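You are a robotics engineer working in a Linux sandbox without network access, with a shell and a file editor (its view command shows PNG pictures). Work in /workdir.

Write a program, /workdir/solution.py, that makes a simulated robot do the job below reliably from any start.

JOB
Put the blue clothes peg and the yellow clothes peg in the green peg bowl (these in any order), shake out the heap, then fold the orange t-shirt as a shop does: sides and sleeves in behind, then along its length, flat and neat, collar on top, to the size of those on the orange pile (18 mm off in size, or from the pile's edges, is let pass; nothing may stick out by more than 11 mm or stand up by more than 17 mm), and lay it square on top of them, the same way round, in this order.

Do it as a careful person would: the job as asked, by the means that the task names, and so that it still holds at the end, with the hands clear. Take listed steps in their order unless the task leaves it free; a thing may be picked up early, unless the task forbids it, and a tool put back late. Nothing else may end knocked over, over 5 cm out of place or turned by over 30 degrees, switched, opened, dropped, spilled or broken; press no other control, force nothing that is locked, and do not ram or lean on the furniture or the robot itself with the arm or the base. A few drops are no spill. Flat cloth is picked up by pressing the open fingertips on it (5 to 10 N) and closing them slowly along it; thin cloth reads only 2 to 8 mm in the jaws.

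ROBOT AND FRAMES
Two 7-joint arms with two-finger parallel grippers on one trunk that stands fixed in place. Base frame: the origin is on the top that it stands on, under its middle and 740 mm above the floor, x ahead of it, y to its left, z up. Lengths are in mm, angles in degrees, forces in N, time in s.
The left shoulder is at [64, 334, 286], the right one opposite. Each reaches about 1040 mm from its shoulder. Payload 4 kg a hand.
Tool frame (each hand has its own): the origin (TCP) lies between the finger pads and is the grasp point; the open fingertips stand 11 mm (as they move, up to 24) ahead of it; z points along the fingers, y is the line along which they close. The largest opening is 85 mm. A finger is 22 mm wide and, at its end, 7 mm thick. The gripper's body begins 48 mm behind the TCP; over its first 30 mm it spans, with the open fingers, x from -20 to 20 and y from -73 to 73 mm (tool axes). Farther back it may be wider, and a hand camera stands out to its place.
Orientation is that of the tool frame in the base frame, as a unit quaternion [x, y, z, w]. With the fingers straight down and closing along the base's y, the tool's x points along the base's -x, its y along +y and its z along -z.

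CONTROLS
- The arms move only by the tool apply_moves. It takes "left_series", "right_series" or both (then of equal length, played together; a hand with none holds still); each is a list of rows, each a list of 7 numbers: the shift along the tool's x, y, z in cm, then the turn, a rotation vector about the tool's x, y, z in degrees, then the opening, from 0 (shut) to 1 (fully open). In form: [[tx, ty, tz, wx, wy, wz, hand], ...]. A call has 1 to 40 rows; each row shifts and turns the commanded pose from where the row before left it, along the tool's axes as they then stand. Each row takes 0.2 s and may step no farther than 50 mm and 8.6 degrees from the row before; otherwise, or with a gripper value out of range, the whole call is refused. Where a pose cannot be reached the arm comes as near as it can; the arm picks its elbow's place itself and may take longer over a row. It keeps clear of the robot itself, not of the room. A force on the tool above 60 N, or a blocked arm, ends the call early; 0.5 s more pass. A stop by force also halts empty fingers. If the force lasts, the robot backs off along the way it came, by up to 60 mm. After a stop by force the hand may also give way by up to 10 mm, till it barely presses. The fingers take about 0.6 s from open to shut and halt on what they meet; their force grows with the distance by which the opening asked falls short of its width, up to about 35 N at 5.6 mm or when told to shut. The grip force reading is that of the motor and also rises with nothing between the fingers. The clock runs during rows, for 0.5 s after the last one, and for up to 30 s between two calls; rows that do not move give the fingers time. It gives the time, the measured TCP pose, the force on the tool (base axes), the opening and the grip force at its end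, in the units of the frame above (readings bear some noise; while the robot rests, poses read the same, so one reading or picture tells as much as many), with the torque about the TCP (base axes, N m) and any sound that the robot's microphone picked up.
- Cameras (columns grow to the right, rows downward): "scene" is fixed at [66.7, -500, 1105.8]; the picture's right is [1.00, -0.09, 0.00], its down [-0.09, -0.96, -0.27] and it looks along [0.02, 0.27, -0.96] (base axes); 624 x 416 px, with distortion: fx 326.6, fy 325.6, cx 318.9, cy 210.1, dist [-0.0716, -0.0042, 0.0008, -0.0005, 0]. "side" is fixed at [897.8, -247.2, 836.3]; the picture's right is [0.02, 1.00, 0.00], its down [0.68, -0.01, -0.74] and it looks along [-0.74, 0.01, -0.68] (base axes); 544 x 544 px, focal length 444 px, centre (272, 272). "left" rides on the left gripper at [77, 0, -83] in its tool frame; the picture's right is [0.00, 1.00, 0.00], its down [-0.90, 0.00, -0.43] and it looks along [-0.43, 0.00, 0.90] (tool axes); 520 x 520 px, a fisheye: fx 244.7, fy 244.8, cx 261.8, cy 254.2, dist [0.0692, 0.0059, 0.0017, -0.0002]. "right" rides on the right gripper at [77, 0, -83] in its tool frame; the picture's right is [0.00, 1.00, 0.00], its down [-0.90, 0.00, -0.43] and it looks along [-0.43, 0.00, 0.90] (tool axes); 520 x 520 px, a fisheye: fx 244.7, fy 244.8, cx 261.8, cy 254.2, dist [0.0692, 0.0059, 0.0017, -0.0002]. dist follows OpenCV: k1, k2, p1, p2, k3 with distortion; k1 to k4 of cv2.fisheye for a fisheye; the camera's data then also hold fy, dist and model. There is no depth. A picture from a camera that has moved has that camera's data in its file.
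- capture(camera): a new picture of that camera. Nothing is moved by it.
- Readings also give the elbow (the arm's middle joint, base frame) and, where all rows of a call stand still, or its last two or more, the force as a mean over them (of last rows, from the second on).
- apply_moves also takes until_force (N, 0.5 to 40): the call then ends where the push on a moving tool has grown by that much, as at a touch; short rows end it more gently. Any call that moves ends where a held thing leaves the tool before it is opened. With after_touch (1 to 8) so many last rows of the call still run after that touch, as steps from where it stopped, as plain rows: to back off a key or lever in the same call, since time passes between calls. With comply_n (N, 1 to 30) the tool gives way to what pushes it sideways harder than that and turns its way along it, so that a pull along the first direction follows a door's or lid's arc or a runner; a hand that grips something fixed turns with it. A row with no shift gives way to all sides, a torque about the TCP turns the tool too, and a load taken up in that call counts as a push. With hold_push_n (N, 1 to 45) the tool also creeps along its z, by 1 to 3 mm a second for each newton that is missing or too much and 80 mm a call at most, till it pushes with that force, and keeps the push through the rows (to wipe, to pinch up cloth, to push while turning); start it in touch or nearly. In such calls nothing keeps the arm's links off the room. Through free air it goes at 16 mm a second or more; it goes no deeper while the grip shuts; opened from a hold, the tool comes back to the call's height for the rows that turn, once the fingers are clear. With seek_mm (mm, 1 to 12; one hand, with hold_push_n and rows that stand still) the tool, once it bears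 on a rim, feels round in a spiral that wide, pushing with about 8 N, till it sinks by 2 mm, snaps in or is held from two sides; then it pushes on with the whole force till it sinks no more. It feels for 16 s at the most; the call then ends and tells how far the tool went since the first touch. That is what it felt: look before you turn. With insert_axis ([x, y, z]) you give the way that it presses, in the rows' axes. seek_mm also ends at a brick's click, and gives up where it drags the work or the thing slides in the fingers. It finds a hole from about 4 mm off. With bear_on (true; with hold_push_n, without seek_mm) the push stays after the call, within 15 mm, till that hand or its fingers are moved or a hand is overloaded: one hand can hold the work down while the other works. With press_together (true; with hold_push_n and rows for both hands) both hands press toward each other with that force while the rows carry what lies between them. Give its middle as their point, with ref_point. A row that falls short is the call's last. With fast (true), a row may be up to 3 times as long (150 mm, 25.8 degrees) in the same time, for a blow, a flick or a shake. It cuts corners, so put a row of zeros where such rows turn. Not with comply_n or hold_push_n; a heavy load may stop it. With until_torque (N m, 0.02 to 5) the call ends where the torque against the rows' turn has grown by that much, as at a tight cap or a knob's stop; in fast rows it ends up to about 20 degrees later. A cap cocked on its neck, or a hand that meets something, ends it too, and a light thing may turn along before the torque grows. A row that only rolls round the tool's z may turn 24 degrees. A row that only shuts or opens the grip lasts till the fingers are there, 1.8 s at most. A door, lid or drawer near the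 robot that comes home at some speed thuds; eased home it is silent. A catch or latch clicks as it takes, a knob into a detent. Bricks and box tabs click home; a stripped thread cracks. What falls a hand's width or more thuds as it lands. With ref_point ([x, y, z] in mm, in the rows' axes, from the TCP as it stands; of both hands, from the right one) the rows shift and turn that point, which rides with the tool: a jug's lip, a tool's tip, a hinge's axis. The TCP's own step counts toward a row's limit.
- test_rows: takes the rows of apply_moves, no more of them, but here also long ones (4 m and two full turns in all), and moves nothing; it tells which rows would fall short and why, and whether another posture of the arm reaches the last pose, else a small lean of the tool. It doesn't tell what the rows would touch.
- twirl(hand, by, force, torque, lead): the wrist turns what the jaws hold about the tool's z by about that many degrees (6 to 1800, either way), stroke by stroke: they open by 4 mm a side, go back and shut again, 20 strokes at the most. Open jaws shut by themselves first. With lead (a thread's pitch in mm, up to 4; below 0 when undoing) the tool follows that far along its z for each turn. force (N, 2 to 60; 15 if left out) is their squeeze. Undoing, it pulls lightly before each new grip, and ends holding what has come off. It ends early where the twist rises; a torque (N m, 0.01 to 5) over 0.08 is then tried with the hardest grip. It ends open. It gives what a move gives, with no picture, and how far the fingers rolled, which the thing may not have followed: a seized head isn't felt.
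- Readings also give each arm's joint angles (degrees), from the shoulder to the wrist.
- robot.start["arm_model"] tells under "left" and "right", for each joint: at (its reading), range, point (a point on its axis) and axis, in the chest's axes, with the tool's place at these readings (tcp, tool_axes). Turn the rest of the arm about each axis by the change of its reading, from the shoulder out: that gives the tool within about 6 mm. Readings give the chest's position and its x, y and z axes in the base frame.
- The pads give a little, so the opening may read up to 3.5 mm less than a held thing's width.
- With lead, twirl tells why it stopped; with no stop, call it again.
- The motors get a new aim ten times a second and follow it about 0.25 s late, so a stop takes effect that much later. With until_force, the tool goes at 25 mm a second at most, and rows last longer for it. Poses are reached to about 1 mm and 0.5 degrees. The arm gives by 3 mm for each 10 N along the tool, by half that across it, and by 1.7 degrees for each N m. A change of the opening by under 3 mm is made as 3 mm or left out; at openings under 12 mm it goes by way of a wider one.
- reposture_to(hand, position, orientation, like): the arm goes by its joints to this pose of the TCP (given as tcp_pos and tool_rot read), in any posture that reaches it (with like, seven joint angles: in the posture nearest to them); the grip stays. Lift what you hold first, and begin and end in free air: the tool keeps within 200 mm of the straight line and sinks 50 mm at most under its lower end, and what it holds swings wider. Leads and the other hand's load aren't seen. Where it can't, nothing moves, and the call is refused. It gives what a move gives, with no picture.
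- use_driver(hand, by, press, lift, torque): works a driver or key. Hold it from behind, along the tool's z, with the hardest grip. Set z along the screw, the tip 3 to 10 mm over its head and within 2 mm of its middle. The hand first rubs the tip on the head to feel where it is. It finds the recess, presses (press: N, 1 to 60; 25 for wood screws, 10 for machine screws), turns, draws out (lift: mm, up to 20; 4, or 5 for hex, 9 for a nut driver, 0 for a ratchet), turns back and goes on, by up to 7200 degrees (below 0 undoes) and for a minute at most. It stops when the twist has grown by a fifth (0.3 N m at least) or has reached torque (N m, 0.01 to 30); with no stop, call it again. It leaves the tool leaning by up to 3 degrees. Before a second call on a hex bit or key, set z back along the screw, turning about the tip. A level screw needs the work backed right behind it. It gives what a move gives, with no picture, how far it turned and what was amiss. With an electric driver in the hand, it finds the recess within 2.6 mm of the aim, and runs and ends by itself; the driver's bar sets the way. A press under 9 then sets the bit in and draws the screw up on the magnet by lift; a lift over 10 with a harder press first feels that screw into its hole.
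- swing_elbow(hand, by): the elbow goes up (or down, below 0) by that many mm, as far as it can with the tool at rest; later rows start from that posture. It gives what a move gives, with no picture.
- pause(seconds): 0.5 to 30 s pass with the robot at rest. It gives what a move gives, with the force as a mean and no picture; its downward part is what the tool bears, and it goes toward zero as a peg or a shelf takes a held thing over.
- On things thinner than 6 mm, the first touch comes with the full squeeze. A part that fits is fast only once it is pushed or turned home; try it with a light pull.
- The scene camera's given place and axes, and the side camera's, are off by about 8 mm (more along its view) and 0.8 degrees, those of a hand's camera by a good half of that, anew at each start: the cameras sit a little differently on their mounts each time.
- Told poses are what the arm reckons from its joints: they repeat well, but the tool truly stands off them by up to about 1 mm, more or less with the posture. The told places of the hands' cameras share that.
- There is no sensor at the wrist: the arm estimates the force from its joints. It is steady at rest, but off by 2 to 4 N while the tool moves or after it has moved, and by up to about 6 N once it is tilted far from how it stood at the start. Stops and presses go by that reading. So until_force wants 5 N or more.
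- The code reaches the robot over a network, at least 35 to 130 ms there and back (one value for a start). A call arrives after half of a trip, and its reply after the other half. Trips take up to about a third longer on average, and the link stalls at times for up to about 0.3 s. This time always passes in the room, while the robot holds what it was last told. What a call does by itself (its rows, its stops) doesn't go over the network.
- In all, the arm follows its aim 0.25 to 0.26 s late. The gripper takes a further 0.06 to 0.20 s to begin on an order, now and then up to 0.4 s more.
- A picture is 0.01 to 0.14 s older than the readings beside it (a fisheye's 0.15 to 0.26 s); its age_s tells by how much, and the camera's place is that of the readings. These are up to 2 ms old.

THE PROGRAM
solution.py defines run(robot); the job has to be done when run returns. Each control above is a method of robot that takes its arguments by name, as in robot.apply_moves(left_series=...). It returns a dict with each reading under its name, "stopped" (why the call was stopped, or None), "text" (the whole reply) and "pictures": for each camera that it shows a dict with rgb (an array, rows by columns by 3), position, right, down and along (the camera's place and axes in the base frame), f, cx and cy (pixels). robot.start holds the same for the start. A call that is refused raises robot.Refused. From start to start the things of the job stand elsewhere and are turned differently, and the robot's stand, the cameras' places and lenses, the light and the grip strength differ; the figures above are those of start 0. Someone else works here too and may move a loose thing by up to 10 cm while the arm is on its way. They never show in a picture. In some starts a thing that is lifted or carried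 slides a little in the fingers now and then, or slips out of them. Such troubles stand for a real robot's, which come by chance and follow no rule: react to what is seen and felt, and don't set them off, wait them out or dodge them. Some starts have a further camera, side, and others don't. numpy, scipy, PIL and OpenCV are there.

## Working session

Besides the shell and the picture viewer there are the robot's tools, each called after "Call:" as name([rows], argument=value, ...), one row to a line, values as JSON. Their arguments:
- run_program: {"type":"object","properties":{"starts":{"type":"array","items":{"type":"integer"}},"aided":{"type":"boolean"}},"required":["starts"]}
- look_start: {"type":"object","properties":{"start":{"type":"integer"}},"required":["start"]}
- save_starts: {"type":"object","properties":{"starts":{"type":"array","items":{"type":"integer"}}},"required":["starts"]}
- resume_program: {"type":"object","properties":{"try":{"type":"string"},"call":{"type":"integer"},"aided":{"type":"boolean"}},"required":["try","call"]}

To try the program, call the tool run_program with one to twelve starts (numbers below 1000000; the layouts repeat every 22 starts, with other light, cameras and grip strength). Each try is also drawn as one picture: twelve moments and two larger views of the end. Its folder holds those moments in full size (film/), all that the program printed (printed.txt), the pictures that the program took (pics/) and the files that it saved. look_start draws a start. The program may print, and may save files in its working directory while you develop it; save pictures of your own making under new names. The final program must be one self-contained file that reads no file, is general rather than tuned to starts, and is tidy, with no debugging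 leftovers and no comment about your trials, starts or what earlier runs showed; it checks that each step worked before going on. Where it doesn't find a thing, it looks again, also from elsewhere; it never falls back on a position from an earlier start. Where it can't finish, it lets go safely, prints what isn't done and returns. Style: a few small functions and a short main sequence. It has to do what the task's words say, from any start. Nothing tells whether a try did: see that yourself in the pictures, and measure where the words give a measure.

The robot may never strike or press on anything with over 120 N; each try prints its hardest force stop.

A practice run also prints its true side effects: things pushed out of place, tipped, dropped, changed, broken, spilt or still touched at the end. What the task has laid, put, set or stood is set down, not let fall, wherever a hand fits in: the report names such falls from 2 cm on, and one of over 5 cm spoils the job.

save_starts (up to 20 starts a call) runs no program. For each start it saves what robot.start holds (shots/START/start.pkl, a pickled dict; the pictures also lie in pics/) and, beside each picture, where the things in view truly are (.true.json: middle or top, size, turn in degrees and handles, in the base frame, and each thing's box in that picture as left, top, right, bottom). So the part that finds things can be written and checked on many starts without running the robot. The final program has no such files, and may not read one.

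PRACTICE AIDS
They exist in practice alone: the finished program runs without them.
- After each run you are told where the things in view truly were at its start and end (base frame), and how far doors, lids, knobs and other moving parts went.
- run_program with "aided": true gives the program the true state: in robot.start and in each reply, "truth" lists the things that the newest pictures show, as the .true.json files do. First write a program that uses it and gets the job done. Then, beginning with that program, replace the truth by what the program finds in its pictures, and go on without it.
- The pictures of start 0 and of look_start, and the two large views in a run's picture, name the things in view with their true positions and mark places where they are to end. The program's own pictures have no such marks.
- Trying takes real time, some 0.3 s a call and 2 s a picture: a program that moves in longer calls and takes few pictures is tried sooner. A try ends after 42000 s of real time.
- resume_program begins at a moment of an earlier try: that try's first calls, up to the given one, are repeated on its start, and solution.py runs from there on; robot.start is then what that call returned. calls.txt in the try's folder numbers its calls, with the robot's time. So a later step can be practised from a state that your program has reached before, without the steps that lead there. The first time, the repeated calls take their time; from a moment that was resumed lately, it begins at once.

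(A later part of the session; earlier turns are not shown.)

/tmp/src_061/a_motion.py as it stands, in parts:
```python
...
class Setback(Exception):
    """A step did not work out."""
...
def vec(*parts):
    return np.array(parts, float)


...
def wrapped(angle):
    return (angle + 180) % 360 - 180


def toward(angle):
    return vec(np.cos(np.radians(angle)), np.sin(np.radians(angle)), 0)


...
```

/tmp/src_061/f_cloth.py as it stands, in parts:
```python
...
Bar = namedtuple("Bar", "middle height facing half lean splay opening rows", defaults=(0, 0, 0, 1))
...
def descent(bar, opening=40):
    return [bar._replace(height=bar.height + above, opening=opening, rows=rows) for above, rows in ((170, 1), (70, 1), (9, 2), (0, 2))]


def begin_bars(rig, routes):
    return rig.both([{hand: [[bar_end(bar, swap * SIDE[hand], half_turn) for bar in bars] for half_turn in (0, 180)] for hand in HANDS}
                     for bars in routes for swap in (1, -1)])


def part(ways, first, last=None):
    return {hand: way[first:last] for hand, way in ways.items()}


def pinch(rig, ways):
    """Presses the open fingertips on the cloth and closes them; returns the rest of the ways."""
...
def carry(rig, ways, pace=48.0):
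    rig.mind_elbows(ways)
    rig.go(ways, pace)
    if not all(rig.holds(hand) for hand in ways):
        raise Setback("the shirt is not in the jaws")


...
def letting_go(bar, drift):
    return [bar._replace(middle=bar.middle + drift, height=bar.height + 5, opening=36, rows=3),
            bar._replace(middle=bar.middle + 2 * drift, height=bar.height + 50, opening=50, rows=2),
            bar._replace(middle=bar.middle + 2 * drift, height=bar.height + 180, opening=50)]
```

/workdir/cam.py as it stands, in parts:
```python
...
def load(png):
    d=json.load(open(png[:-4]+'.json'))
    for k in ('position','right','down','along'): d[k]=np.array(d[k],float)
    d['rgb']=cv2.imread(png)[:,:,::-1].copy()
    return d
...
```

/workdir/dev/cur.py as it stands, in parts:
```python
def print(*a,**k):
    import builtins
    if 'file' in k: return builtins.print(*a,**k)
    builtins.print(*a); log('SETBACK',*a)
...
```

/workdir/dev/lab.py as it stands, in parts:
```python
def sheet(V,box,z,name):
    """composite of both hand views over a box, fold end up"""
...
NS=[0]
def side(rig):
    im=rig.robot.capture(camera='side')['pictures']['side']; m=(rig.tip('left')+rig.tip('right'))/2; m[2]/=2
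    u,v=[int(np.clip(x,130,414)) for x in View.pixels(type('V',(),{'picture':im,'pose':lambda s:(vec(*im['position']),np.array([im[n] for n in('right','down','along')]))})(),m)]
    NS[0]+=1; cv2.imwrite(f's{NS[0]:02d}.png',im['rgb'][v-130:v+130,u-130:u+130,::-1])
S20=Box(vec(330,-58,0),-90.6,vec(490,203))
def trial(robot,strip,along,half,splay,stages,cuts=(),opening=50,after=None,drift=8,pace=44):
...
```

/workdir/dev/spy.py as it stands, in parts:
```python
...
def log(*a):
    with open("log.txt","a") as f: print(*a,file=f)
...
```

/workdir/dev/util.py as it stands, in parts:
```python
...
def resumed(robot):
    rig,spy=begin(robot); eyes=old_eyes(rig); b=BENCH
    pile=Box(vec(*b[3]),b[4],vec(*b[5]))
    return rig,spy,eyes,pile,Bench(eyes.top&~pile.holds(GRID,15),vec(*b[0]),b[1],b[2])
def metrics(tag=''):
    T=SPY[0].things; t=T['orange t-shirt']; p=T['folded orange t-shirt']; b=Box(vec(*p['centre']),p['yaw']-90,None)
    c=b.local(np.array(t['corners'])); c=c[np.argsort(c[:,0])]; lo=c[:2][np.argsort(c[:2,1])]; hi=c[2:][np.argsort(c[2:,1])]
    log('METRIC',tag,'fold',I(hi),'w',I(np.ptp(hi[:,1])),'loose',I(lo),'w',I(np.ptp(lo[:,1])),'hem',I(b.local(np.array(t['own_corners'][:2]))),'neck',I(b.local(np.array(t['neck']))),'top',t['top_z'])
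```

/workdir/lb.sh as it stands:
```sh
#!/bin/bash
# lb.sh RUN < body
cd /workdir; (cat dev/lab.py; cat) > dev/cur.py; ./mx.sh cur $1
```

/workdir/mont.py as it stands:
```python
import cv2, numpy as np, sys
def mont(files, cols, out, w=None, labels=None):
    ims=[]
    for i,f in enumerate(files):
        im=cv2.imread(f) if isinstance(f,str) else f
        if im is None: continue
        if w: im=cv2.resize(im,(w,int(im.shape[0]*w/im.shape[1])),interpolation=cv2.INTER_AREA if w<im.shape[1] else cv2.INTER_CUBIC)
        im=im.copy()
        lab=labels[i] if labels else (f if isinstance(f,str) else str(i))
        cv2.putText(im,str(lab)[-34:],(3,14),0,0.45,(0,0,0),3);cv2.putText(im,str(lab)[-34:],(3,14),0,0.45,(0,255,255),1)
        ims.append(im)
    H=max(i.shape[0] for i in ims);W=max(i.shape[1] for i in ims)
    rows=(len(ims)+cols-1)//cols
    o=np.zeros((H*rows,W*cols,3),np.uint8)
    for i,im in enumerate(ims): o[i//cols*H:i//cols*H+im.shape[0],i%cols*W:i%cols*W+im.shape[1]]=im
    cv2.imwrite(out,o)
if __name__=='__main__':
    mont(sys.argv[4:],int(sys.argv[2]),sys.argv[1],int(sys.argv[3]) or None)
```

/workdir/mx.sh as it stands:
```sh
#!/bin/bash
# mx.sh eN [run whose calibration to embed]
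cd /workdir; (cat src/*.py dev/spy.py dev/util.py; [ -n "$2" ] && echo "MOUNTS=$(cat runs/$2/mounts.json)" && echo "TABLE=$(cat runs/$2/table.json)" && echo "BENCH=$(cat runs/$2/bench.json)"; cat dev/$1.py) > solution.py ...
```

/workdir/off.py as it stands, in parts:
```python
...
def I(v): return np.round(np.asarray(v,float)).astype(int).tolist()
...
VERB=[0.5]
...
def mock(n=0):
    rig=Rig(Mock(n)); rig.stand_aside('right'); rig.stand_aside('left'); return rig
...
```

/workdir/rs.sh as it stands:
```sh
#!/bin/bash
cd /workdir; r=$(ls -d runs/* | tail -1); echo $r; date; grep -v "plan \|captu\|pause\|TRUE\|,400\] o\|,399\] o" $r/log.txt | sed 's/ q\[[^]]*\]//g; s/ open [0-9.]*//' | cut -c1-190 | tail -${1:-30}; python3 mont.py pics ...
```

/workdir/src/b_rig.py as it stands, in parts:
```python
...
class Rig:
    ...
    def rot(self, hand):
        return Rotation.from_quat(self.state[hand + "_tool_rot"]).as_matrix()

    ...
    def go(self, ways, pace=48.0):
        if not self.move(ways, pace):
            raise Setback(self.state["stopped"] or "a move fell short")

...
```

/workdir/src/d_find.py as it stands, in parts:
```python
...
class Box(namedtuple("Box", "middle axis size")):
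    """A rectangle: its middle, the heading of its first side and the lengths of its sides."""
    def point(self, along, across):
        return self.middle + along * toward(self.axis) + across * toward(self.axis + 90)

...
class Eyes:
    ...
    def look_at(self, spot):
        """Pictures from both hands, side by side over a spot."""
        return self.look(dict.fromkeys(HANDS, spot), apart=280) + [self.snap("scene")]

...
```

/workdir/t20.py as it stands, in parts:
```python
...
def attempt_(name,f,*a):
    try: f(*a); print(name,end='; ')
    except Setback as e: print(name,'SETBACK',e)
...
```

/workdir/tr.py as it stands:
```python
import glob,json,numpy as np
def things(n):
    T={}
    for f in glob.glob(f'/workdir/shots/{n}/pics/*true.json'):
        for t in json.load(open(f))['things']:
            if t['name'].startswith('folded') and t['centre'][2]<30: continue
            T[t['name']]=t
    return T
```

```bash
cd /workdir && cat > tl.py <<'EOF'
import sys,re,json,numpy as np
for r in sys.argv[1:]:
    print(r); hands=None
    for l in open(f'/workdir/runs/{r}/log.txt'):
        m=re.search(r'L(\[\S+\]) o(\S+) .*R(\[\S+\]) o(\S+)',l)
        if m: hands=np.array(json.loads(m[1])),np.array(json.loads(m[3])); o=m[2]+'/'+m[4]; t=l.split()[1]
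        m=re.match(r'\s+T (\S+) neck (\S+) open \S+ top (\S+) C(\S+)',l)
        if m and hands is not None and float(o.split('/')[0])<12:
            c,n=np.array(json.loads(m[1])),np.array(json.loads(m[2])); mid=(hands[0]+hands[1])/2; u=hands[0]-hands[1]; u=u/np.linalg.norm(u); f=np.cross(u,[0,0,1])
            g=lambda p:'(%4d %4d %4d)'%((p-mid)@u,(p-mid)@f,p[2])
            print(t[:5],o,'z%3d'%mid[2],'hem',g(c[0]),g(c[1]),'tips',g(c[2]),g(c[3]),'neck',g(n),'overlap %d'%((c[3]-c[2])@u))
        if 'METRIC' in l or 'RELIEF' in l: print(l.strip())
EOF
python3 tl.py 063_start20 065_start20 055_start17 056_start17
```

```text
063_start20
[403| 6.9/7.1 z 29 hem ( -48  223    2) (  42  220    1) tips ( -39 -105   10) (  49 -121    2) neck (  -6 -210    2) overlap 89
[404| 6.9/6.9 z109 hem ( -45  190    2) (  48  189    2) tips ( -41  -72   13) (  44  -88    1) neck (  -6 -178    2) overlap 86
[406| 6.9/6.9 z285 hem ( -67   10   33) (  56   19   41) tips ( -10   -5  131) (  11   18  107) neck (  -6  -13   49) overlap 22
[409| 6.9/6.4 z332 hem ( -72  -22   80) (  50  -10   86) tips ( -18  -22  182) (   9    2  152) neck (  -7  -35   99) overlap 28
[413| 6.9/6.4 z292 hem ( -77  -24   59) (  47  -10   57) tips ( -24   -8  147) (   2   20  117) neck (  -8   -2   63) overlap 26
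[415| 6.9/6.4 z228 hem ( -78  -86   58) (  52  -77   61) tips ( -18  -46   91) (   8  -44   67) neck (  -3  -89   55) overlap 26
[416| 6.9/6.4 z164 hem ( -79 -129   60) (  52 -123   61) tips ( -21  -80   79) (   8  -91   66) neck (  -4 -135   56) overlap 29
[418| 6.9/6.4 z 91 hem ( -83 -188   59) (  53 -182   61) tips ( -20 -127   77) (  10 -147   70) neck (   0 -190   57) overlap 30
RELIEF [43, 72, 80, 91, 94] [-46, -90]
METRIC  fold [[116, -102], [126, 88]] w 190 loose [[-86, -119], [-91, 105]] w 223 hem [[-79, -83], [-70, 53]] neck [-79, -1] top 96.0
065_start20
[402| 7.1/6.4 z 29 hem ( -48  221    2) (  43  218    1) tips ( -39 -107   10) (  49 -123    2) neck (  -6 -212    2) overlap 89
[407| 6.0/6.0 z325 hem ( -21   -5   82) (  36    8   85) tips ( -13  -19  183) (   0   14  150) neck (  -5  -21   97) overlap 12
[407| 6.0/6.0 z325 hem ( -23    0   82) (  33    7   85) tips ( -14  -17  183) (  -3   17  150) neck (  -7  -19   97) overlap 10
[414| 6.4/6.0 z 90 hem ( -36 -223   66) (  41 -221   68) tips ( -24 -128   78) (  -3 -161   62) neck (  -8 -220   63) overlap 20
RELIEF [67, 72, 78, 85, 88] [38, -54]
METRIC  fold [[119, -105], [121, 91]] w 196 loose [[-90, -116], [-95, 97]] w 213 hem [[-109, -38], [-105, 41]] neck [-105, -9] top 87.0
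055_start17
[393| 6.4/6.4 z 29 hem ( -51  224    2) (  37  204    9) tips ( -35 -123    7) (  11 -109   17) neck (  -4 -217    2) overlap 47
[400| 4.4/5.2 z311 hem ( -84  -21   56) (  62  -11   73) tips (  -7  -21  120) (  -5    1  129) neck ( -17  -37   68) overlap 2
[402| 4.4/5.2 z229 hem ( -89 -111   58) (  78  -76   55) tips (   9  -56   59) (  -7  -21   59) neck ( -18 -125   55) overlap -17
[404| 4.4/5.2 z 92 hem ( -94 -206   60) (  81 -176   58) tips (  12 -156   59) (  -5 -124   59) neck ( -13 -220   55) overlap -18
RELIEF [56, 68, 82, 92, 95] [-90, 75]
METRIC  fold [[114, -101], [112, 102]] w 203 loose [[-99, -114], [-93, 108]] w 221 hem [[-98, -94], [-62, 82]] neck [-110, -13] top 94.0
056_start17
[393| 7.2/7.6 z 30 hem ( -45  225    2) (  38  203    9) tips ( -32 -122    7) (  13 -107   17) neck (   0 -215    2) overlap 46
[400| 4.4/6.4 z310 hem ( -54  -16   53) (  42  -30   72) tips ( -23  -22  125) ( -12   -2  127) neck (  -2  -43   69) overlap 11
[403| 4.4/6.4 z228 hem ( -56 -121   56) (  53 -106   66) tips ( -15  -68   59) ( -10  -46   58) neck (   4 -135   42) overlap 5
[405| 4.4/6.4 z 91 hem ( -58 -222   58) (  55 -204   72) tips ( -14 -164   60) (  -7 -149   58) neck (   6 -224   55) overlap 7
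RELIEF [67, 73, 80, 86, 92] [-31, 95]
METRIC  fold [[107, -98], [122, 96]] w 193 loose [[-105, -99], [-102, 107]] w 207 hem [[-114, -58], [-92, 56]] neck [-114, 7] top 87.0
```

```bash
cd /workdir && cat t20.py; cat >> dev/lab.py <<'EOF'
def zroute(strip,pile,inset,half,splay,stages):
    grip = Bar(strip.point(strip.size[0]/2-inset, 0), 0, strip.axis + 180, half, 0, splay)
    facing = grip.facing + wrapped(pile.axis + 1.4 - grip.facing)
    def over(along, height, lean, splay, half, rows=1):
        return Bar(pile.point(along, 0), pile.middle[2] + height, facing, half, lean, splay, 0, rows)
    s,h=stages[0][3:5]; held=grip._replace(splay=s,half=h)
    route = [grip._replace(height=90), held._replace(middle=strip.point(130,0), height=280),
             held._replace(middle=strip.point(20,0), height=480),
             held._replace(middle=strip.point(0,30), height=500, facing=(grip.facing + facing) / 2),
             held._replace(middle=strip.point(-40,0), height=510, facing=facing)]+[over(*a) for a in stages]
    return grip,route,facing
def trialz(robot,strip,inset,half,splay,stages,cuts=(),opening=50,after=None,drift=-6,pace=44):
    rig,spy,eyes,pile,bench=resumed(robot)
    grip,route,facing=zroute(strip,pile,inset,half,splay,stages)
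    ways = pinch(rig, begin_bars(rig, [descent(grip, opening) + route + letting_go(route[-1], drift * toward(facing))]))
    marks=sorted({0,5,5+len(stages),*cuts})
    for a,b in zip(marks,marks[1:]):
        carry(rig,part(ways,a,b),pace if a>5 else 44)
        if b in cuts: side(rig,190)
    rig.go(part(ways, -3))
    def see(name):
        V=eyes.look_at(pile.middle); p=spy.things['folded orange t-shirt']; sheet(V,Box(vec(*p['centre']),p['yaw']-90,None),76,name); metrics()
    see('end1')
    if after: after(rig,pile); see('end2')
EOF
python3 - <<'EOF'
p='/workdir/dev/lab.py'; s=open(p).read()
s=s.replace("def side(rig):","def side(rig,w=130):").replace("np.clip(x,130,414)","np.clip(x,w,544-w)").replace("[v-130:v+130,u-130:u+130,::-1]","[v-w:v+w,u-w:u+w,::-1]")
open(p,'w').write(s)
EOF
cat > t24.py <<'EOF'
exec(open('/workdir/off.py').read()); exec(open('/workdir/dev/lab.py').read())
b=json.load(open('runs/061_start20/bench.json')); pile=Box(vec(*b[3]),b[4],vec(*b[5])); print(pile)
VERB[0]=1.1
def f(rig,*a):
    grip,route,facing=zroute(S20,pile,*a)
    bars=descent(grip, 50) + route + letting_go(route[-1], -6 * toward(facing))
    w=begin_bars(rig,[bars])
    for h in w: print(h,[I(np.degrees(np.arcsin(s.rot[:2,2]))) for s in w[h][2:-3]])
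for l0 in (0,-20):
  attempt_('z',f,mock(20),58,58,16,[(-150,450,l0,28,59),(-140,405,l0,28,59),(-50,392,0,28,59),(60,335,0,28,59),(195,210,0,28,59),(110,205,0,28,59),(0,150,-10,24,59),(-45,95,-15,20,59),(-66,40,-15,16,60),(-64,22,-10,12,60)])
EOF
./py t24.py
```

```text
from off import *
from tr import things
import sys, off
VERB[0]=.15
def attempt_(name,f,*a):
    try: f(*a); print(name,end='; ')
    except Setback as e: print(name,'SETBACK',e)
def slide_board(rig,eyes,pile,goal):
    while (length:=abs(pile.local(goal.middle)[1]))>18:
        share = 0.6 if length > 280 else 1
        stage = Box(*[now + share * (then - now) for now, then in zip(pile, goal)])
        eyes.look_at(pile.middle); attempt_('push',push_board,rig,pile,stage,Box(pile.point(-82,200),0,vec(113,113))); pile=stage
    return pile
off.slide_board=slide_board
for n in map(int,sys.argv[1:]):
    r=Rig(Fake(n)); Z={c:np.zeros(6) for c in ('left','right','scene')}
    rig=mock(n); e=Eyes.__new__(Eyes); e.rig=rig; e.learn_table([View(r.state['pictures'][c],c,Z,r.body(c)) for c in Z]); e.snap=lambda c:None
    if n==14: e.top&=GRID[...,0]<415
    t=things(n)['folded orange t-shirt']; home=Box(at(t['centre'],48),t['yaw']-91,vec(230,206))
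    print('\n==',n,I(home.middle),round(home.axis),end=' ')
    bench,pile=make_room(rig,e,home); print('far',bench.far,end=' ')
    flat=Box(bench.point(215),bench.axis+180,vec(488,203))
    e.look_at(pile.middle)
    attempt_('lay',lay_on_pile,rig,flat,pile)
    slide_board(rig,e,pile,home)
Box(middle=array([327.12345679, 311.88888889,  47.19693896]), axis=-0.9996685356827824, size=array([230.96296296, 206.71111111]))
z
   left room -2.60 at leg 9.00 miss 52 alone -0.10 q[-7, -15, -32, 77, 2, 117, 69] p[179, 250, 521] z[-7, 21, -98]
   right room -1.59 at leg 8.12 miss 0 alone 1.65 q[71, 13, 6, 54, 10, 96, 24] p[304, 78, 531] z[30, 18, -94]
  SETBACK a place is out of reach
z
   left room -2.01 at leg 9.00 miss 40 alone -0.10 q[-4, -16, -31, 78, 3, 117, 64] p[178, 250, 521] z[-2, 22, -98]
   right room -1.54 at leg 8.12 miss 0 alone 1.66 q[72, 13, 6, 54, 11, 96, 22] p[303, 78, 531] z[31, 18, -93]
  SETBACK a place is out of reach
```

```bash
cd /workdir && cat > t24.py <<'EOF'
exec(open('/workdir/off.py').read()); exec(open('/workdir/dev/lab.py').read())
VERB[0]=1.1
def f(rig,pile,*a):
    grip,route,facing=zroute(S20,pile,*a)
    bars=descent(grip, 50) + route + letting_go(route[-1], -6 * toward(facing))
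    w=begin_bars(rig,[bars])
    for h in w: print(h,[I(np.degrees(np.arcsin(s.rot[:2,2]))) for s in w[h][2:-3]])
for P in ((440,0,0),(340,60,47),(340,150,47)):
  l0=-15
  attempt_('z',f,mock(20),Box(vec(*P),0,vec(230,206)),58,58,16,[(-150,450,l0,28,59),(-140,405,l0,28,59),(-50,392,l0,28,59),(60,335,0,28,59),(195,210,0,28,59),(110,205,0,28,59),(0,150,-10,24,59),(-45,95,-15,20,59),(-66,40,-15,16,60),(-64,22,-10,12,60)])
EOF
./py t24.py
```

```text
z
   left room 0.22 at leg 20.50 miss 0 alone 2.19 q[62, 16, 28, 124, -23, 28, 73] p[359, 64, 158] z[17, -20, -96]
   right room 0.22 at leg 20.50 miss 0 alone 2.63 q[40, 15, 3, 123, -10, 27, -117] p[362, -65, 158] z[16, 21, -96]
left [[16, 0], [16, 0], [28, 0], [28, -4], [20, -19], [1, -28], [10, -24], [10, -24], [14, -28], [1, -28], [1, -28], [1, -28], [10, -24], [15, -20], [15, -16], [10, -12]]
right [[-16, 0], [-16, 0], [-24, 0], [-1, 19], [-2, 31], [-1, 28], [9, 24], [9, 28], [13, 28], [-1, 28], [-1, 28], [-1, 28], [9, 24], [14, 20], [14, 16], [9, 12]]
  ok sim 10.2 cpu 2.7
z
   left room -0.24 at leg 19.00 miss 0 alone 0.59 q[65, 17, 15, 139, 8, 17, 30] p[264, 121, 97] z[17, -3, -98]
   right room -0.24 at leg 19.00 miss 0 alone 0.89 q[58, 22, 0, 131, 9, 12, -155] p[268, -5, 96] z[16, 21, -96]
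  SETBACK a place is out of reach
z
   left room -0.75 at leg 9.00 miss 15 alone -0.15 q[40, -12, 2, 77, -3, 117, 52] p[191, 209, 521] z[-9, 0, -100]
   right room -0.61 at leg 18.75 miss 0 alone 0.60 q[66, 29, 1, 116, 9, 19, -161] p[269, 85, 95] z[16, 21, -96]
  SETBACK a place is out of reach
```

```bash
cd /workdir && python3 - <<'EOF'
p='/workdir/dev/lab.py'; s=open(p).read()
s=s.replace("drift=-6,pace=44):\n    rig,spy,eyes,pile,bench=resumed(robot)\n","drift=-6,pace=44,where=None):\n    rig,spy,eyes,pile,bench=resumed(robot); pile=where or pile\n")
a,b=s.rsplit("sheet(V,Box(vec(*p['centre']),p['yaw']-90,None),76,name); metrics()",1)
s=a+"sheet(V,where or Box(vec(*p['centre']),p['yaw']-90,None),23 if where else 76,name); metrics()"+b
open(p,'w').write(s)
EOF
./lb.sh 061_start20 <<'EOF'
@guarded
def run(robot):
    trialz(robot,S20,58,58,16,[(-125,460,0,22,59),(-125,460,0,32,59),(-115,432,0,28,59),(-50,385,0,28,59),(50,310,0,28,59),(165,200,0,28,59),(105,195,0,28,59),(0,150,-10,24,59),(-45,95,-15,20,59),(-66,40,-15,16,60),(-64,22,-10,12,60)],cuts=(1,3,6,7,9,10,11,13,15),where=Box(vec(440,0,0),-1.4,vec(230,206)))
EOF
```

```text
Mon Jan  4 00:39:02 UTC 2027
```

Call:
resume_program(try="061_start20", call=211, aided=true)

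```text
start 20: the program ran to its end; ended at 441 s after 36 calls; force stops 0; side effects: pile board was pushed out of place; picture: runs/069_start20/film.png
truly, at the start (base frame, mm): blue clothes peg middle [361.0, -34.0, 20.0], turned 77.0 degrees; green peg bowl middle [241.0, -32.0, 32.0], turned 89.0 degrees; yellow clothes peg middle [421.0, -35.0, 20.0], turned 101.0 degrees; orange t-shirt middle [77.0, -725.0, 35.0], its own corners (two of the hem, then the upper outer ends) [[157.0, -722.0, 2.0], [82.0, -749.0, 2.0], [50.0, -628.0, 1.0], [144.0, -791.0, 3.0]], the middle of its top edge [-21.0, -684.0, 2.0], 18% lying open; folded orange t-shirt middle [323.0, -226.0, 43.0], turned 90.0 degrees; folded orange t-shirt middle [317.0, -232.0, 22.0], turned 88.0 degrees; shirt board middle [319.0, -159.0, 6.0], turned 89.0 degrees
truly, at the end (base frame, mm): blue clothes peg middle [228.0, 505.0, 28.0], turned 90.0 degrees; green peg bowl middle [240.0, 505.0, 32.0], turned 91.0 degrees; yellow clothes peg middle [251.0, 506.0, 27.0], turned 94.0 degrees; orange t-shirt middle [443.0, -5.0, 12.0], its own corners (two of the hem, then the upper outer ends) [[338.0, -132.0, 7.0], [353.0, 112.0, 2.0], [454.0, 18.0, 20.0], [421.0, 8.0, 20.0]], the middle of its top edge [359.0, -3.0, 8.0], 30% lying open; folded orange t-shirt middle [326.0, 312.0, 43.0], turned 91.0 degrees; folded orange t-shirt middle [320.0, 306.0, 22.0], turned 88.0 degrees; shirt board middle [321.0, 380.0, 6.0], turned 89.0 degrees
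```

```bash
cd /workdir && ./rs.sh 3 5; python3 tl.py $(ls runs | tail -1)
```

```text
runs/069_start20
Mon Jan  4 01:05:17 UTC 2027
      T [[338,-132,7],[353,112,2],[454,18,20],[421,8,20]] neck [359,-3,8] top 49.0 C[[546,-123],[529,133],[351,122],[335,-130]]
RELIEF [9, 16, 29, 38, 47] [-88, -72]
METRIC  fold [[212, -439], [200, -183]] w 256 loose [[1, -442], [22, -190]] w 252 hem [[4, -444], [24, -200]] neck [27, -316] top 49.0
069_start20
[405| 8.0/6.9 z 29 hem ( -45  405    2) (  41  402    1) tips ( -42   38   10) (  45   30    1) neck (  -8  -35    7) overlap 88
[406| 6.9/6.4 z109 hem ( -32  384    2) (  55  379    1) tips ( -38   28   41) (  34   -8   13) neck ( -10  -25   59) overlap 72
[410| 6.9/6.4 z502 hem (-144   43   84) (  93    3   67) tips (   1    7  374) (  -6    5  377) neck ( -18  -18  455) overlap -8
[414| 6.4/6.0 z532 hem (-108   15   96) ( 113   26   96) tips (  16    8  398) (  11   10  415) neck (  -9  -20  482) overlap -4
[415| 6.4/6.0 z483 hem (-112    0   44) ( 110   18   47) tips (  15    6  349) (  11    8  366) neck (  -9  -22  432) overlap -4
[417| 6.4/6.0 z480 hem (-105   -3   40) (  85   30   44) tips (  15    8  349) (  11   10  367) neck ( -10  -19  429) overlap -3
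[418| 6.4/6.0 z406 hem (-123  -59    2) ( 102  -41    2) tips (  15   12  274) (  11   13  292) neck ( -10  -20  353) overlap -4
[420| 6.4/6.0 z332 hem (-129 -154    5) ( 107 -137    2) tips (  15    3  200) (  11    6  219) neck ( -11  -19  280) overlap -3
[422| 6.4/6.0 z221 hem (-124 -267    7) ( 118 -250    2) tips (  16   -9   89) (  12   -4  107) neck (  -9  -20  169) overlap -4
[424| 6.4/6.0 z171 hem (-132  -99    7) ( 111  -84    2) tips (  14   26   40) (  10   13   56) neck ( -10  -11  116) overlap -4
[426| 6.4/6.0 z 63 hem (-133  -30    8) ( 110  -13    2) tips (  16   85   20) (   7   51   18) neck ( -10   -4   11) overlap -9
[427| 6.4/6.0 z 45 hem (-134  -33    7) ( 110  -20    2) tips (  17   80   20) (   7   46   17) neck (  -9  -10    9) overlap -10
RELIEF [9, 16, 29, 38, 47] [-88, -72]
METRIC  fold [[212, -439], [200, -183]] w 256 loose [[1, -442], [22, -190]] w 252 hem [[4, -444], [24, -200]] neck [27, -316] top 49.0
```

View /workdir/pics/t.png

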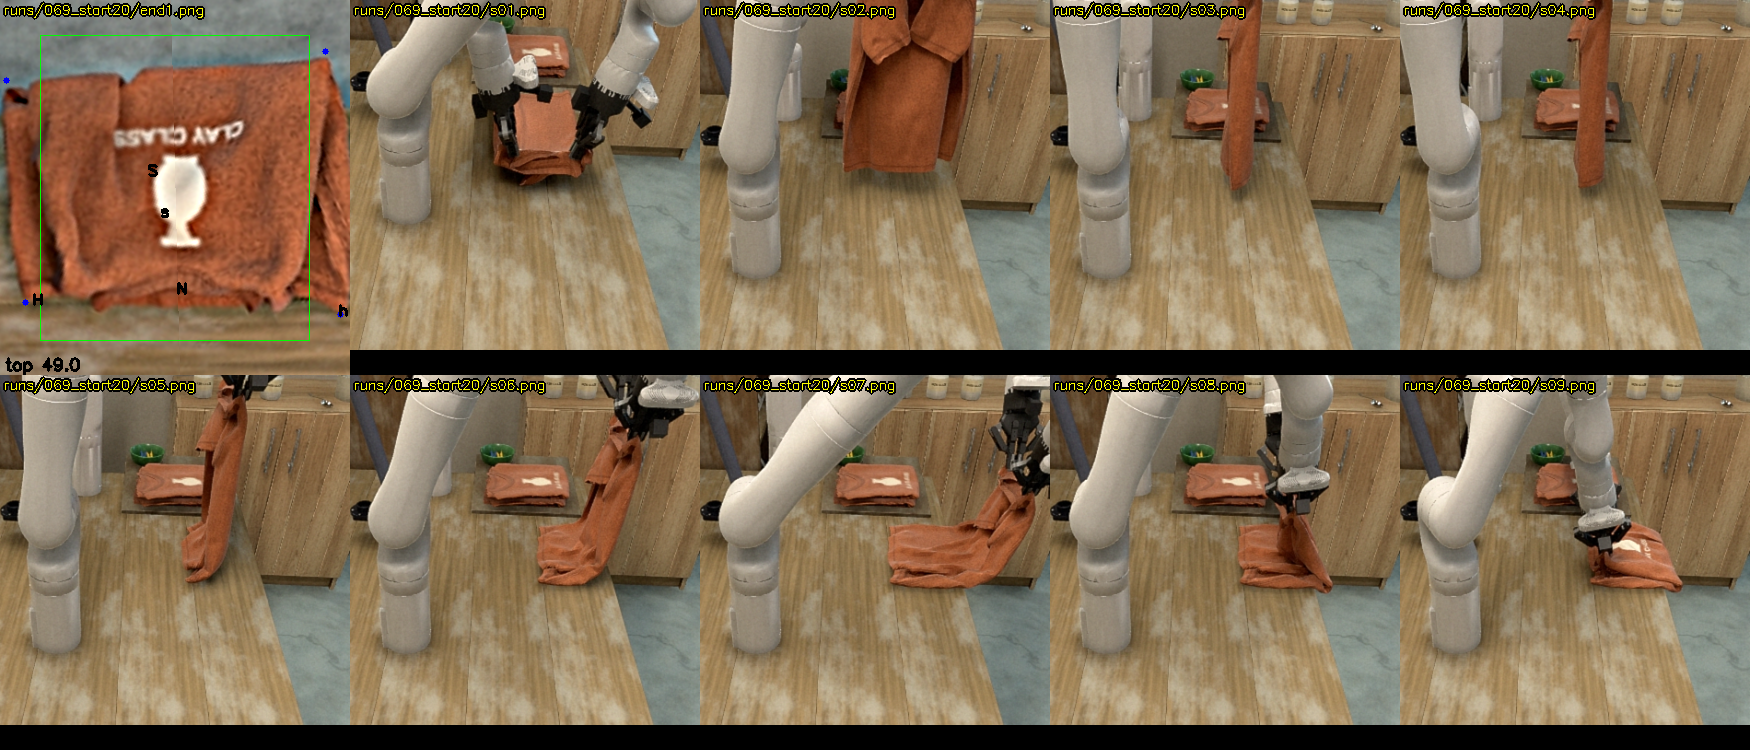

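```bash
cd /workdir && ./lb.sh 061_start20 <<'EOF'
@guarded
def run(robot):
    trial(robot,S20,3,56,14,[(-150,250,30,16,37),(-140,200,30,16,37),(-65,190,30,16,37),(10,150,30,16,37),(55,95,30,16,44),(74,36,30,14,55),(103,22,25,12,58)],cuts=(2,4,8))
EOF
```

```text
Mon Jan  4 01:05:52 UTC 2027
```

Call:
resume_program(try="061_start20", call=211, aided=true)

```text
start 20: the program ran to its end; ended at 387 s after 0 calls; force stops 0; side effects: pile board was pushed out of place; picture: runs/070_start20/film.png
truly, at the start (base frame, mm): blue clothes peg middle [361.0, -34.0, 20.0], turned 77.0 degrees; green peg bowl middle [241.0, -32.0, 32.0], turned 89.0 degrees; yellow clothes peg middle [421.0, -35.0, 20.0], turned 101.0 degrees; orange t-shirt middle [77.0, -725.0, 35.0], its own corners (two of the hem, then the upper outer ends) [[157.0, -722.0, 2.0], [82.0, -749.0, 2.0], [50.0, -628.0, 1.0], [144.0, -791.0, 3.0]], the middle of its top edge [-21.0, -684.0, 2.0], 18% lying open; folded orange t-shirt middle [323.0, -226.0, 43.0], turned 90.0 degrees; folded orange t-shirt middle [317.0, -232.0, 22.0], turned 88.0 degrees; shirt board middle [319.0, -159.0, 6.0], turned 89.0 degrees
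truly, at the end (base frame, mm): blue clothes peg middle [228.0, 505.0, 28.0], turned 90.0 degrees; green peg bowl middle [240.0, 505.0, 32.0], turned 91.0 degrees; yellow clothes peg middle [251.0, 506.0, 27.0], turned 94.0 degrees; orange t-shirt middle [330.0, -75.0, 7.0], its own corners (two of the hem, then the upper outer ends) [[372.0, 181.0, 2.0], [287.0, 180.0, 2.0], [370.0, -189.0, 11.0], [282.0, -202.0, 2.0]], the middle of its top edge [337.0, -295.0, 2.0], 54% lying open; folded orange t-shirt middle [326.0, 312.0, 43.0], turned 91.0 degrees; folded orange t-shirt middle [320.0, 306.0, 22.0], turned 88.0 degrees; shirt board middle [321.0, 380.0, 6.0], turned 89.0 degrees
```

```bash
cd /workdir && ./rs.sh 1 4; python3 tl.py $(ls runs | tail -1)
```

```text
runs/070_start20
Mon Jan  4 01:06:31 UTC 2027

070_start20Traceback (most recent call last):
  File "/workdir/mont.py", line 18, in <module>
    mont(sys.argv[4:],int(sys.argv[2]),sys.argv[1],int(sys.argv[3]) or None)
    ~~~~^^^^^^^^^^^^^^^^^^^^^^^^^^^^^^^^^^^^^^^^^^^^^^^^^^^^^^^^^^^^^^^^^^^^
  File "/workdir/mont.py", line 12, in mont
    H=max(i.shape[0] for i in ims);W=max(i.shape[1] for i in ims)
ValueError: max() iterable argument is empty
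```

View /workdir/pics/t.png

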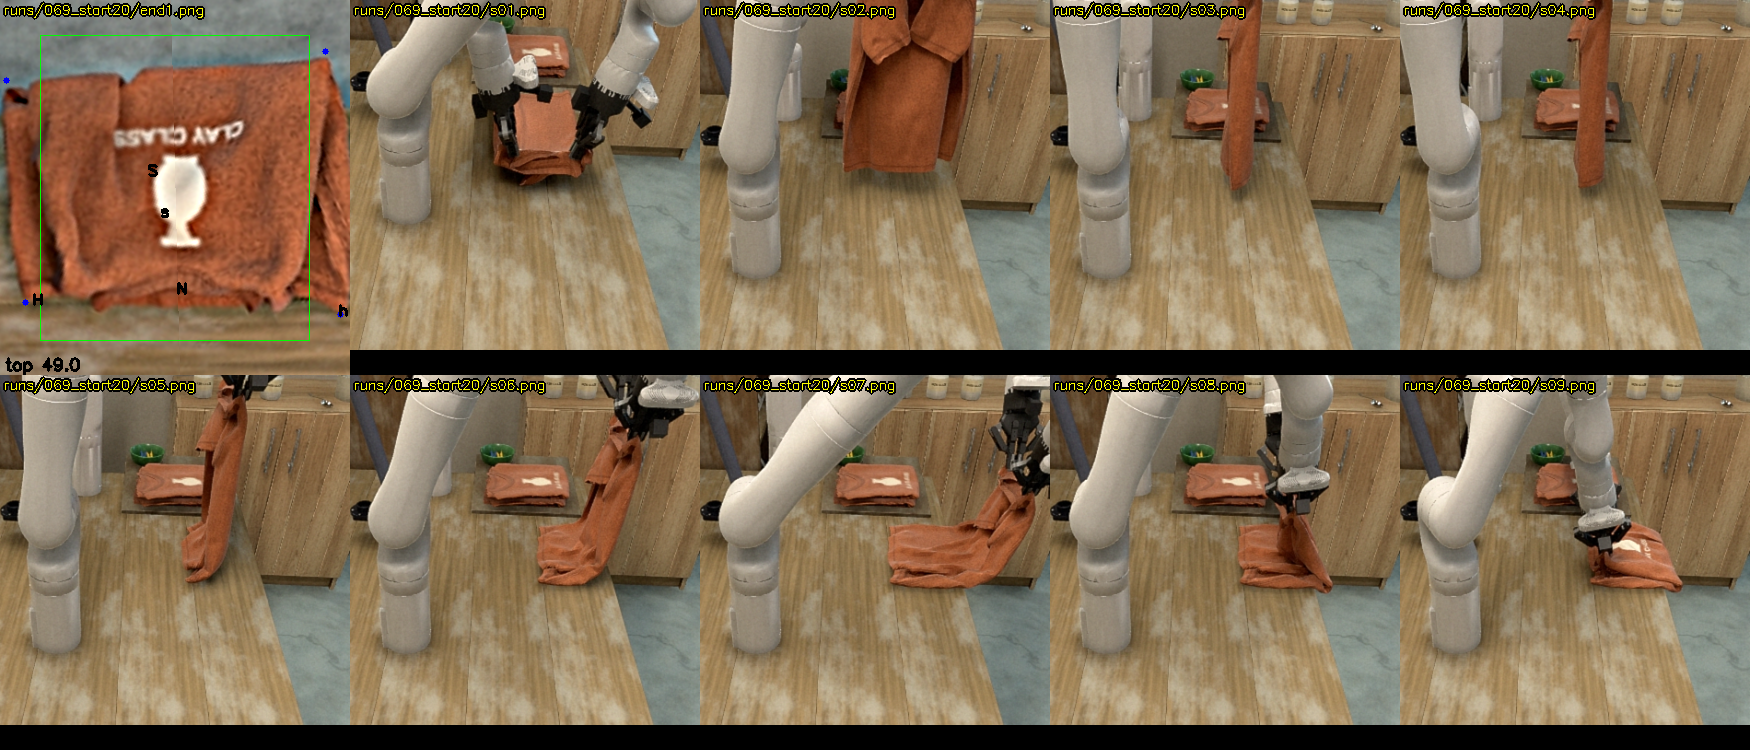

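```bash
cd /workdir && sed -i 's/^cd \/workdir; r=/cd \/workdir; rm -f pics\/t.png; r=/' rs.sh; tail -2 runs/070_start20/log.txt; cat > t25.py <<'EOF'
exec(open('/workdir/off.py').read()); exec(open('/workdir/dev/lab.py').read())
b=json.load(open('runs/061_start20/bench.json')); pile=Box(vec(*b[3]),b[4],vec(*b[5]))
VERB[0]=1.1
def resumed(r): return r,None,None,pile,None
def pinch(rig,w): raise Setback('fine')
for s,h in ((16,37),(22,37),(26,37),(22,42)):
  attempt_(f'{s} {h}',trial,mock(20),S20,3,56,14,[(-150,250,30,s,h),(-140,200,30,s,h),(-65,190,30,s,h),(10,150,30,s,h),(55,95,30,s,44),(74,36,30,14,55),(103,22,25,12,58)])
EOF
./py t25.py
```

```text
<run_path>.Setback: a place is out of reach

16 37
   left room -0.61 at leg 5.50 miss 0 alone 2.19 q[52, 18, -9, 89, 14, 61, -43] p[358, -70, 298] z[25, -11, -96]
   right room -0.61 at leg 5.50 miss 0 alone 2.29 q[19, 26, -7, 76, -9, 88, -47] p[432, -102, 298] z[-25, 11, -96]
  SETBACK a place is out of reach
22 37
   left room 0.06 at leg 6.50 miss 0 alone 1.88 q[23, 18, -18, 88, -14, 62, 31] p[398, -37, 322] z[-2, -38, -93]
   right room 0.06 at leg 6.50 miss 0 alone 2.07 q[15, 24, 1, 79, -23, 91, -81] p[430, -115, 322] z[-30, 31, -90]
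  SETBACK fine
26 37
   left room 0.24 at leg 0.88 miss 0 alone 2.34 q[70, 31, -1, 110, 24, 37, -89] p[269, -60, 103] z[24, 0, -97]
   right room 0.24 at leg 0.88 miss 0 alone 3.45 q[26, 38, -11, 95, -2, 58, -35] p[391, -62, 103] z[-24, 0, -97]
  SETBACK fine
22 42
   left room 0.24 at leg 0.88 miss 0 alone 2.34 q[70, 31, -1, 110, 24, 37, -89] p[269, -60, 103] z[24, 0, -97]
   right room 0.24 at leg 0.88 miss 0 alone 3.45 q[26, 38, -11, 95, -2, 58, -35] p[391, -62, 103] z[-24, 0, -97]
  SETBACK fine
```

```bash
cd /workdir && ./lb.sh 061_start20 <<'EOF'
@guarded
def run(robot):
    s,h=22,37
    trial(robot,S20,3,56,14,[(-150,250,30,s,h),(-140,200,30,s,h),(-65,190,30,s,h),(10,150,30,s,h),(55,95,30,s,44),(74,36,30,14,55),(103,22,25,12,58)],cuts=(2,4,8))
EOF
```

```text
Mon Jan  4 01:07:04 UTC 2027
```

Call:
resume_program(try="061_start20", call=211, aided=true)

```text
start 20: the program ran to its end; ended at 430 s after 23 calls; force stops 0; side effects: pile board was pushed out of place; picture: runs/071_start20/film.png
truly, at the start (base frame, mm): blue clothes peg middle [361.0, -34.0, 20.0], turned 77.0 degrees; green peg bowl middle [241.0, -32.0, 32.0], turned 89.0 degrees; yellow clothes peg middle [421.0, -35.0, 20.0], turned 101.0 degrees; orange t-shirt middle [77.0, -725.0, 35.0], its own corners (two of the hem, then the upper outer ends) [[157.0, -722.0, 2.0], [82.0, -749.0, 2.0], [50.0, -628.0, 1.0], [144.0, -791.0, 3.0]], the middle of its top edge [-21.0, -684.0, 2.0], 18% lying open; folded orange t-shirt middle [323.0, -226.0, 43.0], turned 90.0 degrees; folded orange t-shirt middle [317.0, -232.0, 22.0], turned 88.0 degrees; shirt board middle [319.0, -159.0, 6.0], turned 89.0 degrees
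truly, at the end (base frame, mm): blue clothes peg middle [228.0, 505.0, 28.0], turned 90.0 degrees; green peg bowl middle [240.0, 505.0, 32.0], turned 91.0 degrees; yellow clothes peg middle [251.0, 506.0, 27.0], turned 94.0 degrees; orange t-shirt middle [335.0, 304.0, 66.0], its own corners (two of the hem, then the upper outer ends) [[217.0, 264.0, 64.0], [209.0, 375.0, 69.0], [304.0, 281.0, 80.0], [278.0, 304.0, 59.0]], the middle of its top edge [219.0, 294.0, 66.0], 28% lying open; folded orange t-shirt middle [326.0, 312.0, 43.0], turned 91.0 degrees; shirt board middle [321.0, 380.0, 6.0], turned 89.0 degrees; folded orange t-shirt middle [320.0, 306.0, 22.0], turned 88.0 degrees
```

```bash
cd /workdir && ./rs.sh 0 4; python3 tl.py $(ls runs | tail -1)
```

```text
runs/071_start20
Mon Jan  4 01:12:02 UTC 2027
071_start20
[402| 7.1/7.1 z 29 hem ( -48  221    2) (  46  218    1) tips ( -41 -107   11) (  47 -124    2) neck (  -8 -213    2) overlap 89
[404| 6.9/7.1 z278 hem ( -35    5   32) (  39    0   31) tips ( -11  -21  131) (   2   21   98) neck (   0  -44   49) overlap 14
[408| 6.4/6.9 z332 hem ( -31  -11   85) (  44  -19   82) tips ( -13  -26  182) (  -5   14  149) neck (  -2  -38   99) overlap 8
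[408| 6.4/6.9 z332 hem ( -31  -12   85) (  46  -18   82) tips ( -13  -26  182) (  -4   13  148) neck (  -1  -39   99) overlap 9
[415| 6.4/6.9 z217 hem ( -40 -157   46) (  59 -166   45) tips ( -22  -93   98) (  -2  -96   64) neck ( -23 -157   45) overlap 20
[417| 6.4/6.9 z 90 hem ( -42 -223   64) (  69 -230   69) tips ( -24 -136   79) (  -2 -162   59) neck ( -12 -221   66) overlap 22
RELIEF [62, 73, 78, 82, 90] [-100, 78]
METRIC  fold [[119, -104], [119, 90]] w 194 loose [[-111, -103], [-113, 87]] w 190 hem [[-110, -46], [-116, 65]] neck [-107, -16] top 89.0
```

View /workdir/pics/t.png

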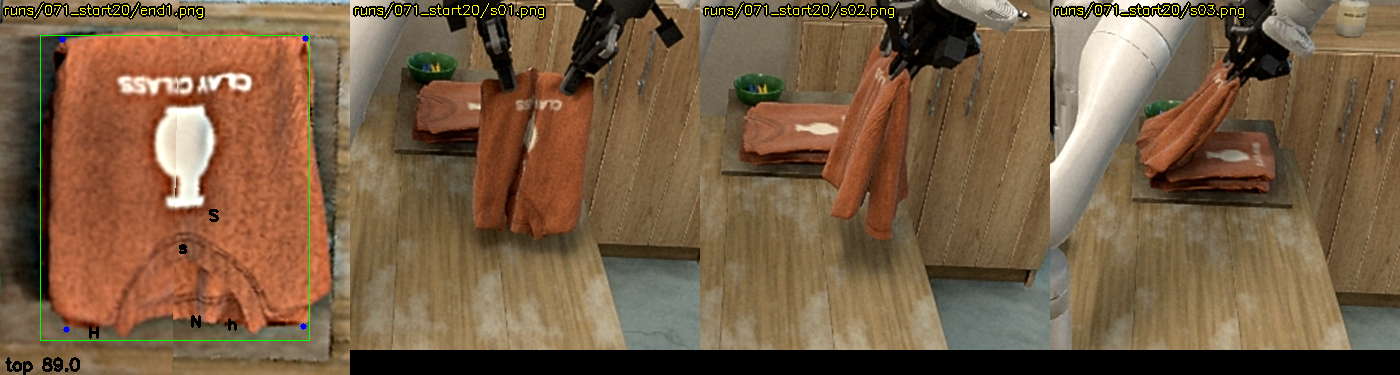

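```bash
cd /workdir && for r in 059_start17 060_start17; do grep METRIC runs/$r/log.txt; done; awk '/^def squeeze/,/^$/' runs/060_start17/solution.py | head -14; awk '/^def square_up/,/^def check/' runs/061_start20/solution.py; grep -h "STEP square\|METRIC" runs/061_*/log.txt | cut -c1-150; python3 mont.py pics/t.png 6 280 runs/059*/end*.png runs/060*/end*.png runs/061*/end*.png runs/06[45]*/end*.png
```

```text
METRIC  fold [[109, -97], [116, 85]] w 182 loose [[-130, -89], [-88, 122]] w 211 hem [[-129, -62], [-92, 57]] neck [-102, -6] top 94.0
METRIC  fold [[106, -99], [121, 96]] w 194 loose [[-108, -95], [-103, 102]] w 197 hem [[-113, -54], [-93, 51]] neck [-115, 7] top 89.0
def squeeze(rig,pile,a,c,half,splay,z=10,opening=45):
    b=Bar(pile.point(a,c),pile.middle[2]+z,pile.axis,140,0,splay,opening)
    ways=begin_bars(rig,[[b._replace(height=200),b,b._replace(half=half),b._replace(half=half),b._replace(half=half+25,height=b.height+25),b._replace(height=200)]])
    rig.go(part(ways,0,1)); rig.go(part(ways,1,3),12); side(rig); rig.go(part(ways,3),30)

def square_up(rig, pile):
    """Nudges the folded shirt in from both sides at its loose end, where it has spread."""
    beside = Bar(pile.point(-58, 0), pile.middle[2] + 12, pile.axis, pile.size[1] / 2 + 40, 0, 10, 45)
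    against = beside._replace(half=pile.size[1] / 2 - 5)
    ways = begin_bars(rig, [[beside._replace(height=200), beside, against, against,
                             beside._replace(height=beside.height + 40), beside._replace(height=200)]])
    rig.go(part(ways, 0, 1))
    rig.go(part(ways, 1, 3), 12)
    rig.go(part(ways, 3), 30)


def pat(rig, point, floor):
    """Presses a bump down with both fingertips."""
    hand, way = rig.one([[touching(point, z, aim(yaw, -90), 24) for z in (200, point[2] + 8, floor, 200)] for yaw in (0, 90, -90)])
    rig.go({hand: way[:1]})
    rig.move({hand: way[1:2]}, pace=5, until_force=8)
    rig.go({hand: way[2:]})


def check_stack(rig, eyes, pile):
STEP square_up
METRIC  fold [[116, -105], [107, 101]] w 206 loose [[-94, -115], [-113, 87]] w 202 hem [[-99, -74], [-112, 50]] neck [-109, -3] top 90.0
METRIC  fold [[74, -556], [41, -125]] w 431 loose [[-289, -505], [-215, -168]] w 338 hem [[50, -143], [-194, -185]] neck [-16, -571] top 32.0
STEP square_up
METRIC  fold [[116, -103], [113, 95]] w 198 loose [[-104, -97], [-97, 97]] w 193 hem [[-104, -73], [-112, 35]] neck [-106, -9] top 94.0
METRIC  fold [[116, -104], [113, 95]] w 199 loose [[-105, -98], [-97, 98]] w 195 hem [[-107, -70], [-112, 35]] neck [-106, -8] top 89.0
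METRIC  fold [[116, -103], [113, 95]] w 198 loose [[-105, -98], [-97, 100]] w 197 hem [[-107, -70], [-111, 36]] neck [-106, -7] top 89.0
STEP square_up
METRIC  fold [[101, -106], [118, 99]] w 205 loose [[-124, -110], [-97, 94]] w 204 hem [[-116, -113], [-87, 67]] neck [-100, -3] top 95.0
METRIC  fold [[103, -108], [119, 99]] w 207 loose [[-124, -110], [-97, 94]] w 204 hem [[-116, -112], [-87, 67]] neck [-100, -3] top 94.0
METRIC  fold [[102, -108], [118, 99]] w 207 loose [[-124, -110], [-97, 94]] w 204 hem [[-116, -112], [-87, 68]] neck [-100, -3] top 94.0
STEP square_up
METRIC  fold [[108, -105], [109, 98]] w 203 loose [[-130, -84], [-96, 101]] w 184 hem [[-132, -72], [-101, 36]] neck [-104, -19] top 87.0
STEP square_up
METRIC  fold [[117, -93], [111, 101]] w 193 loose [[-87, -110], [-102, 101]] w 211 hem [[-83, -97], [-99, 28]] neck [-98, 5] top 96.0[ WARN:0@0.052] global loadsave.cpp:275 findDecoder imread_('runs/060*/end*.png'): can't open/read file: check file path/integrity
```

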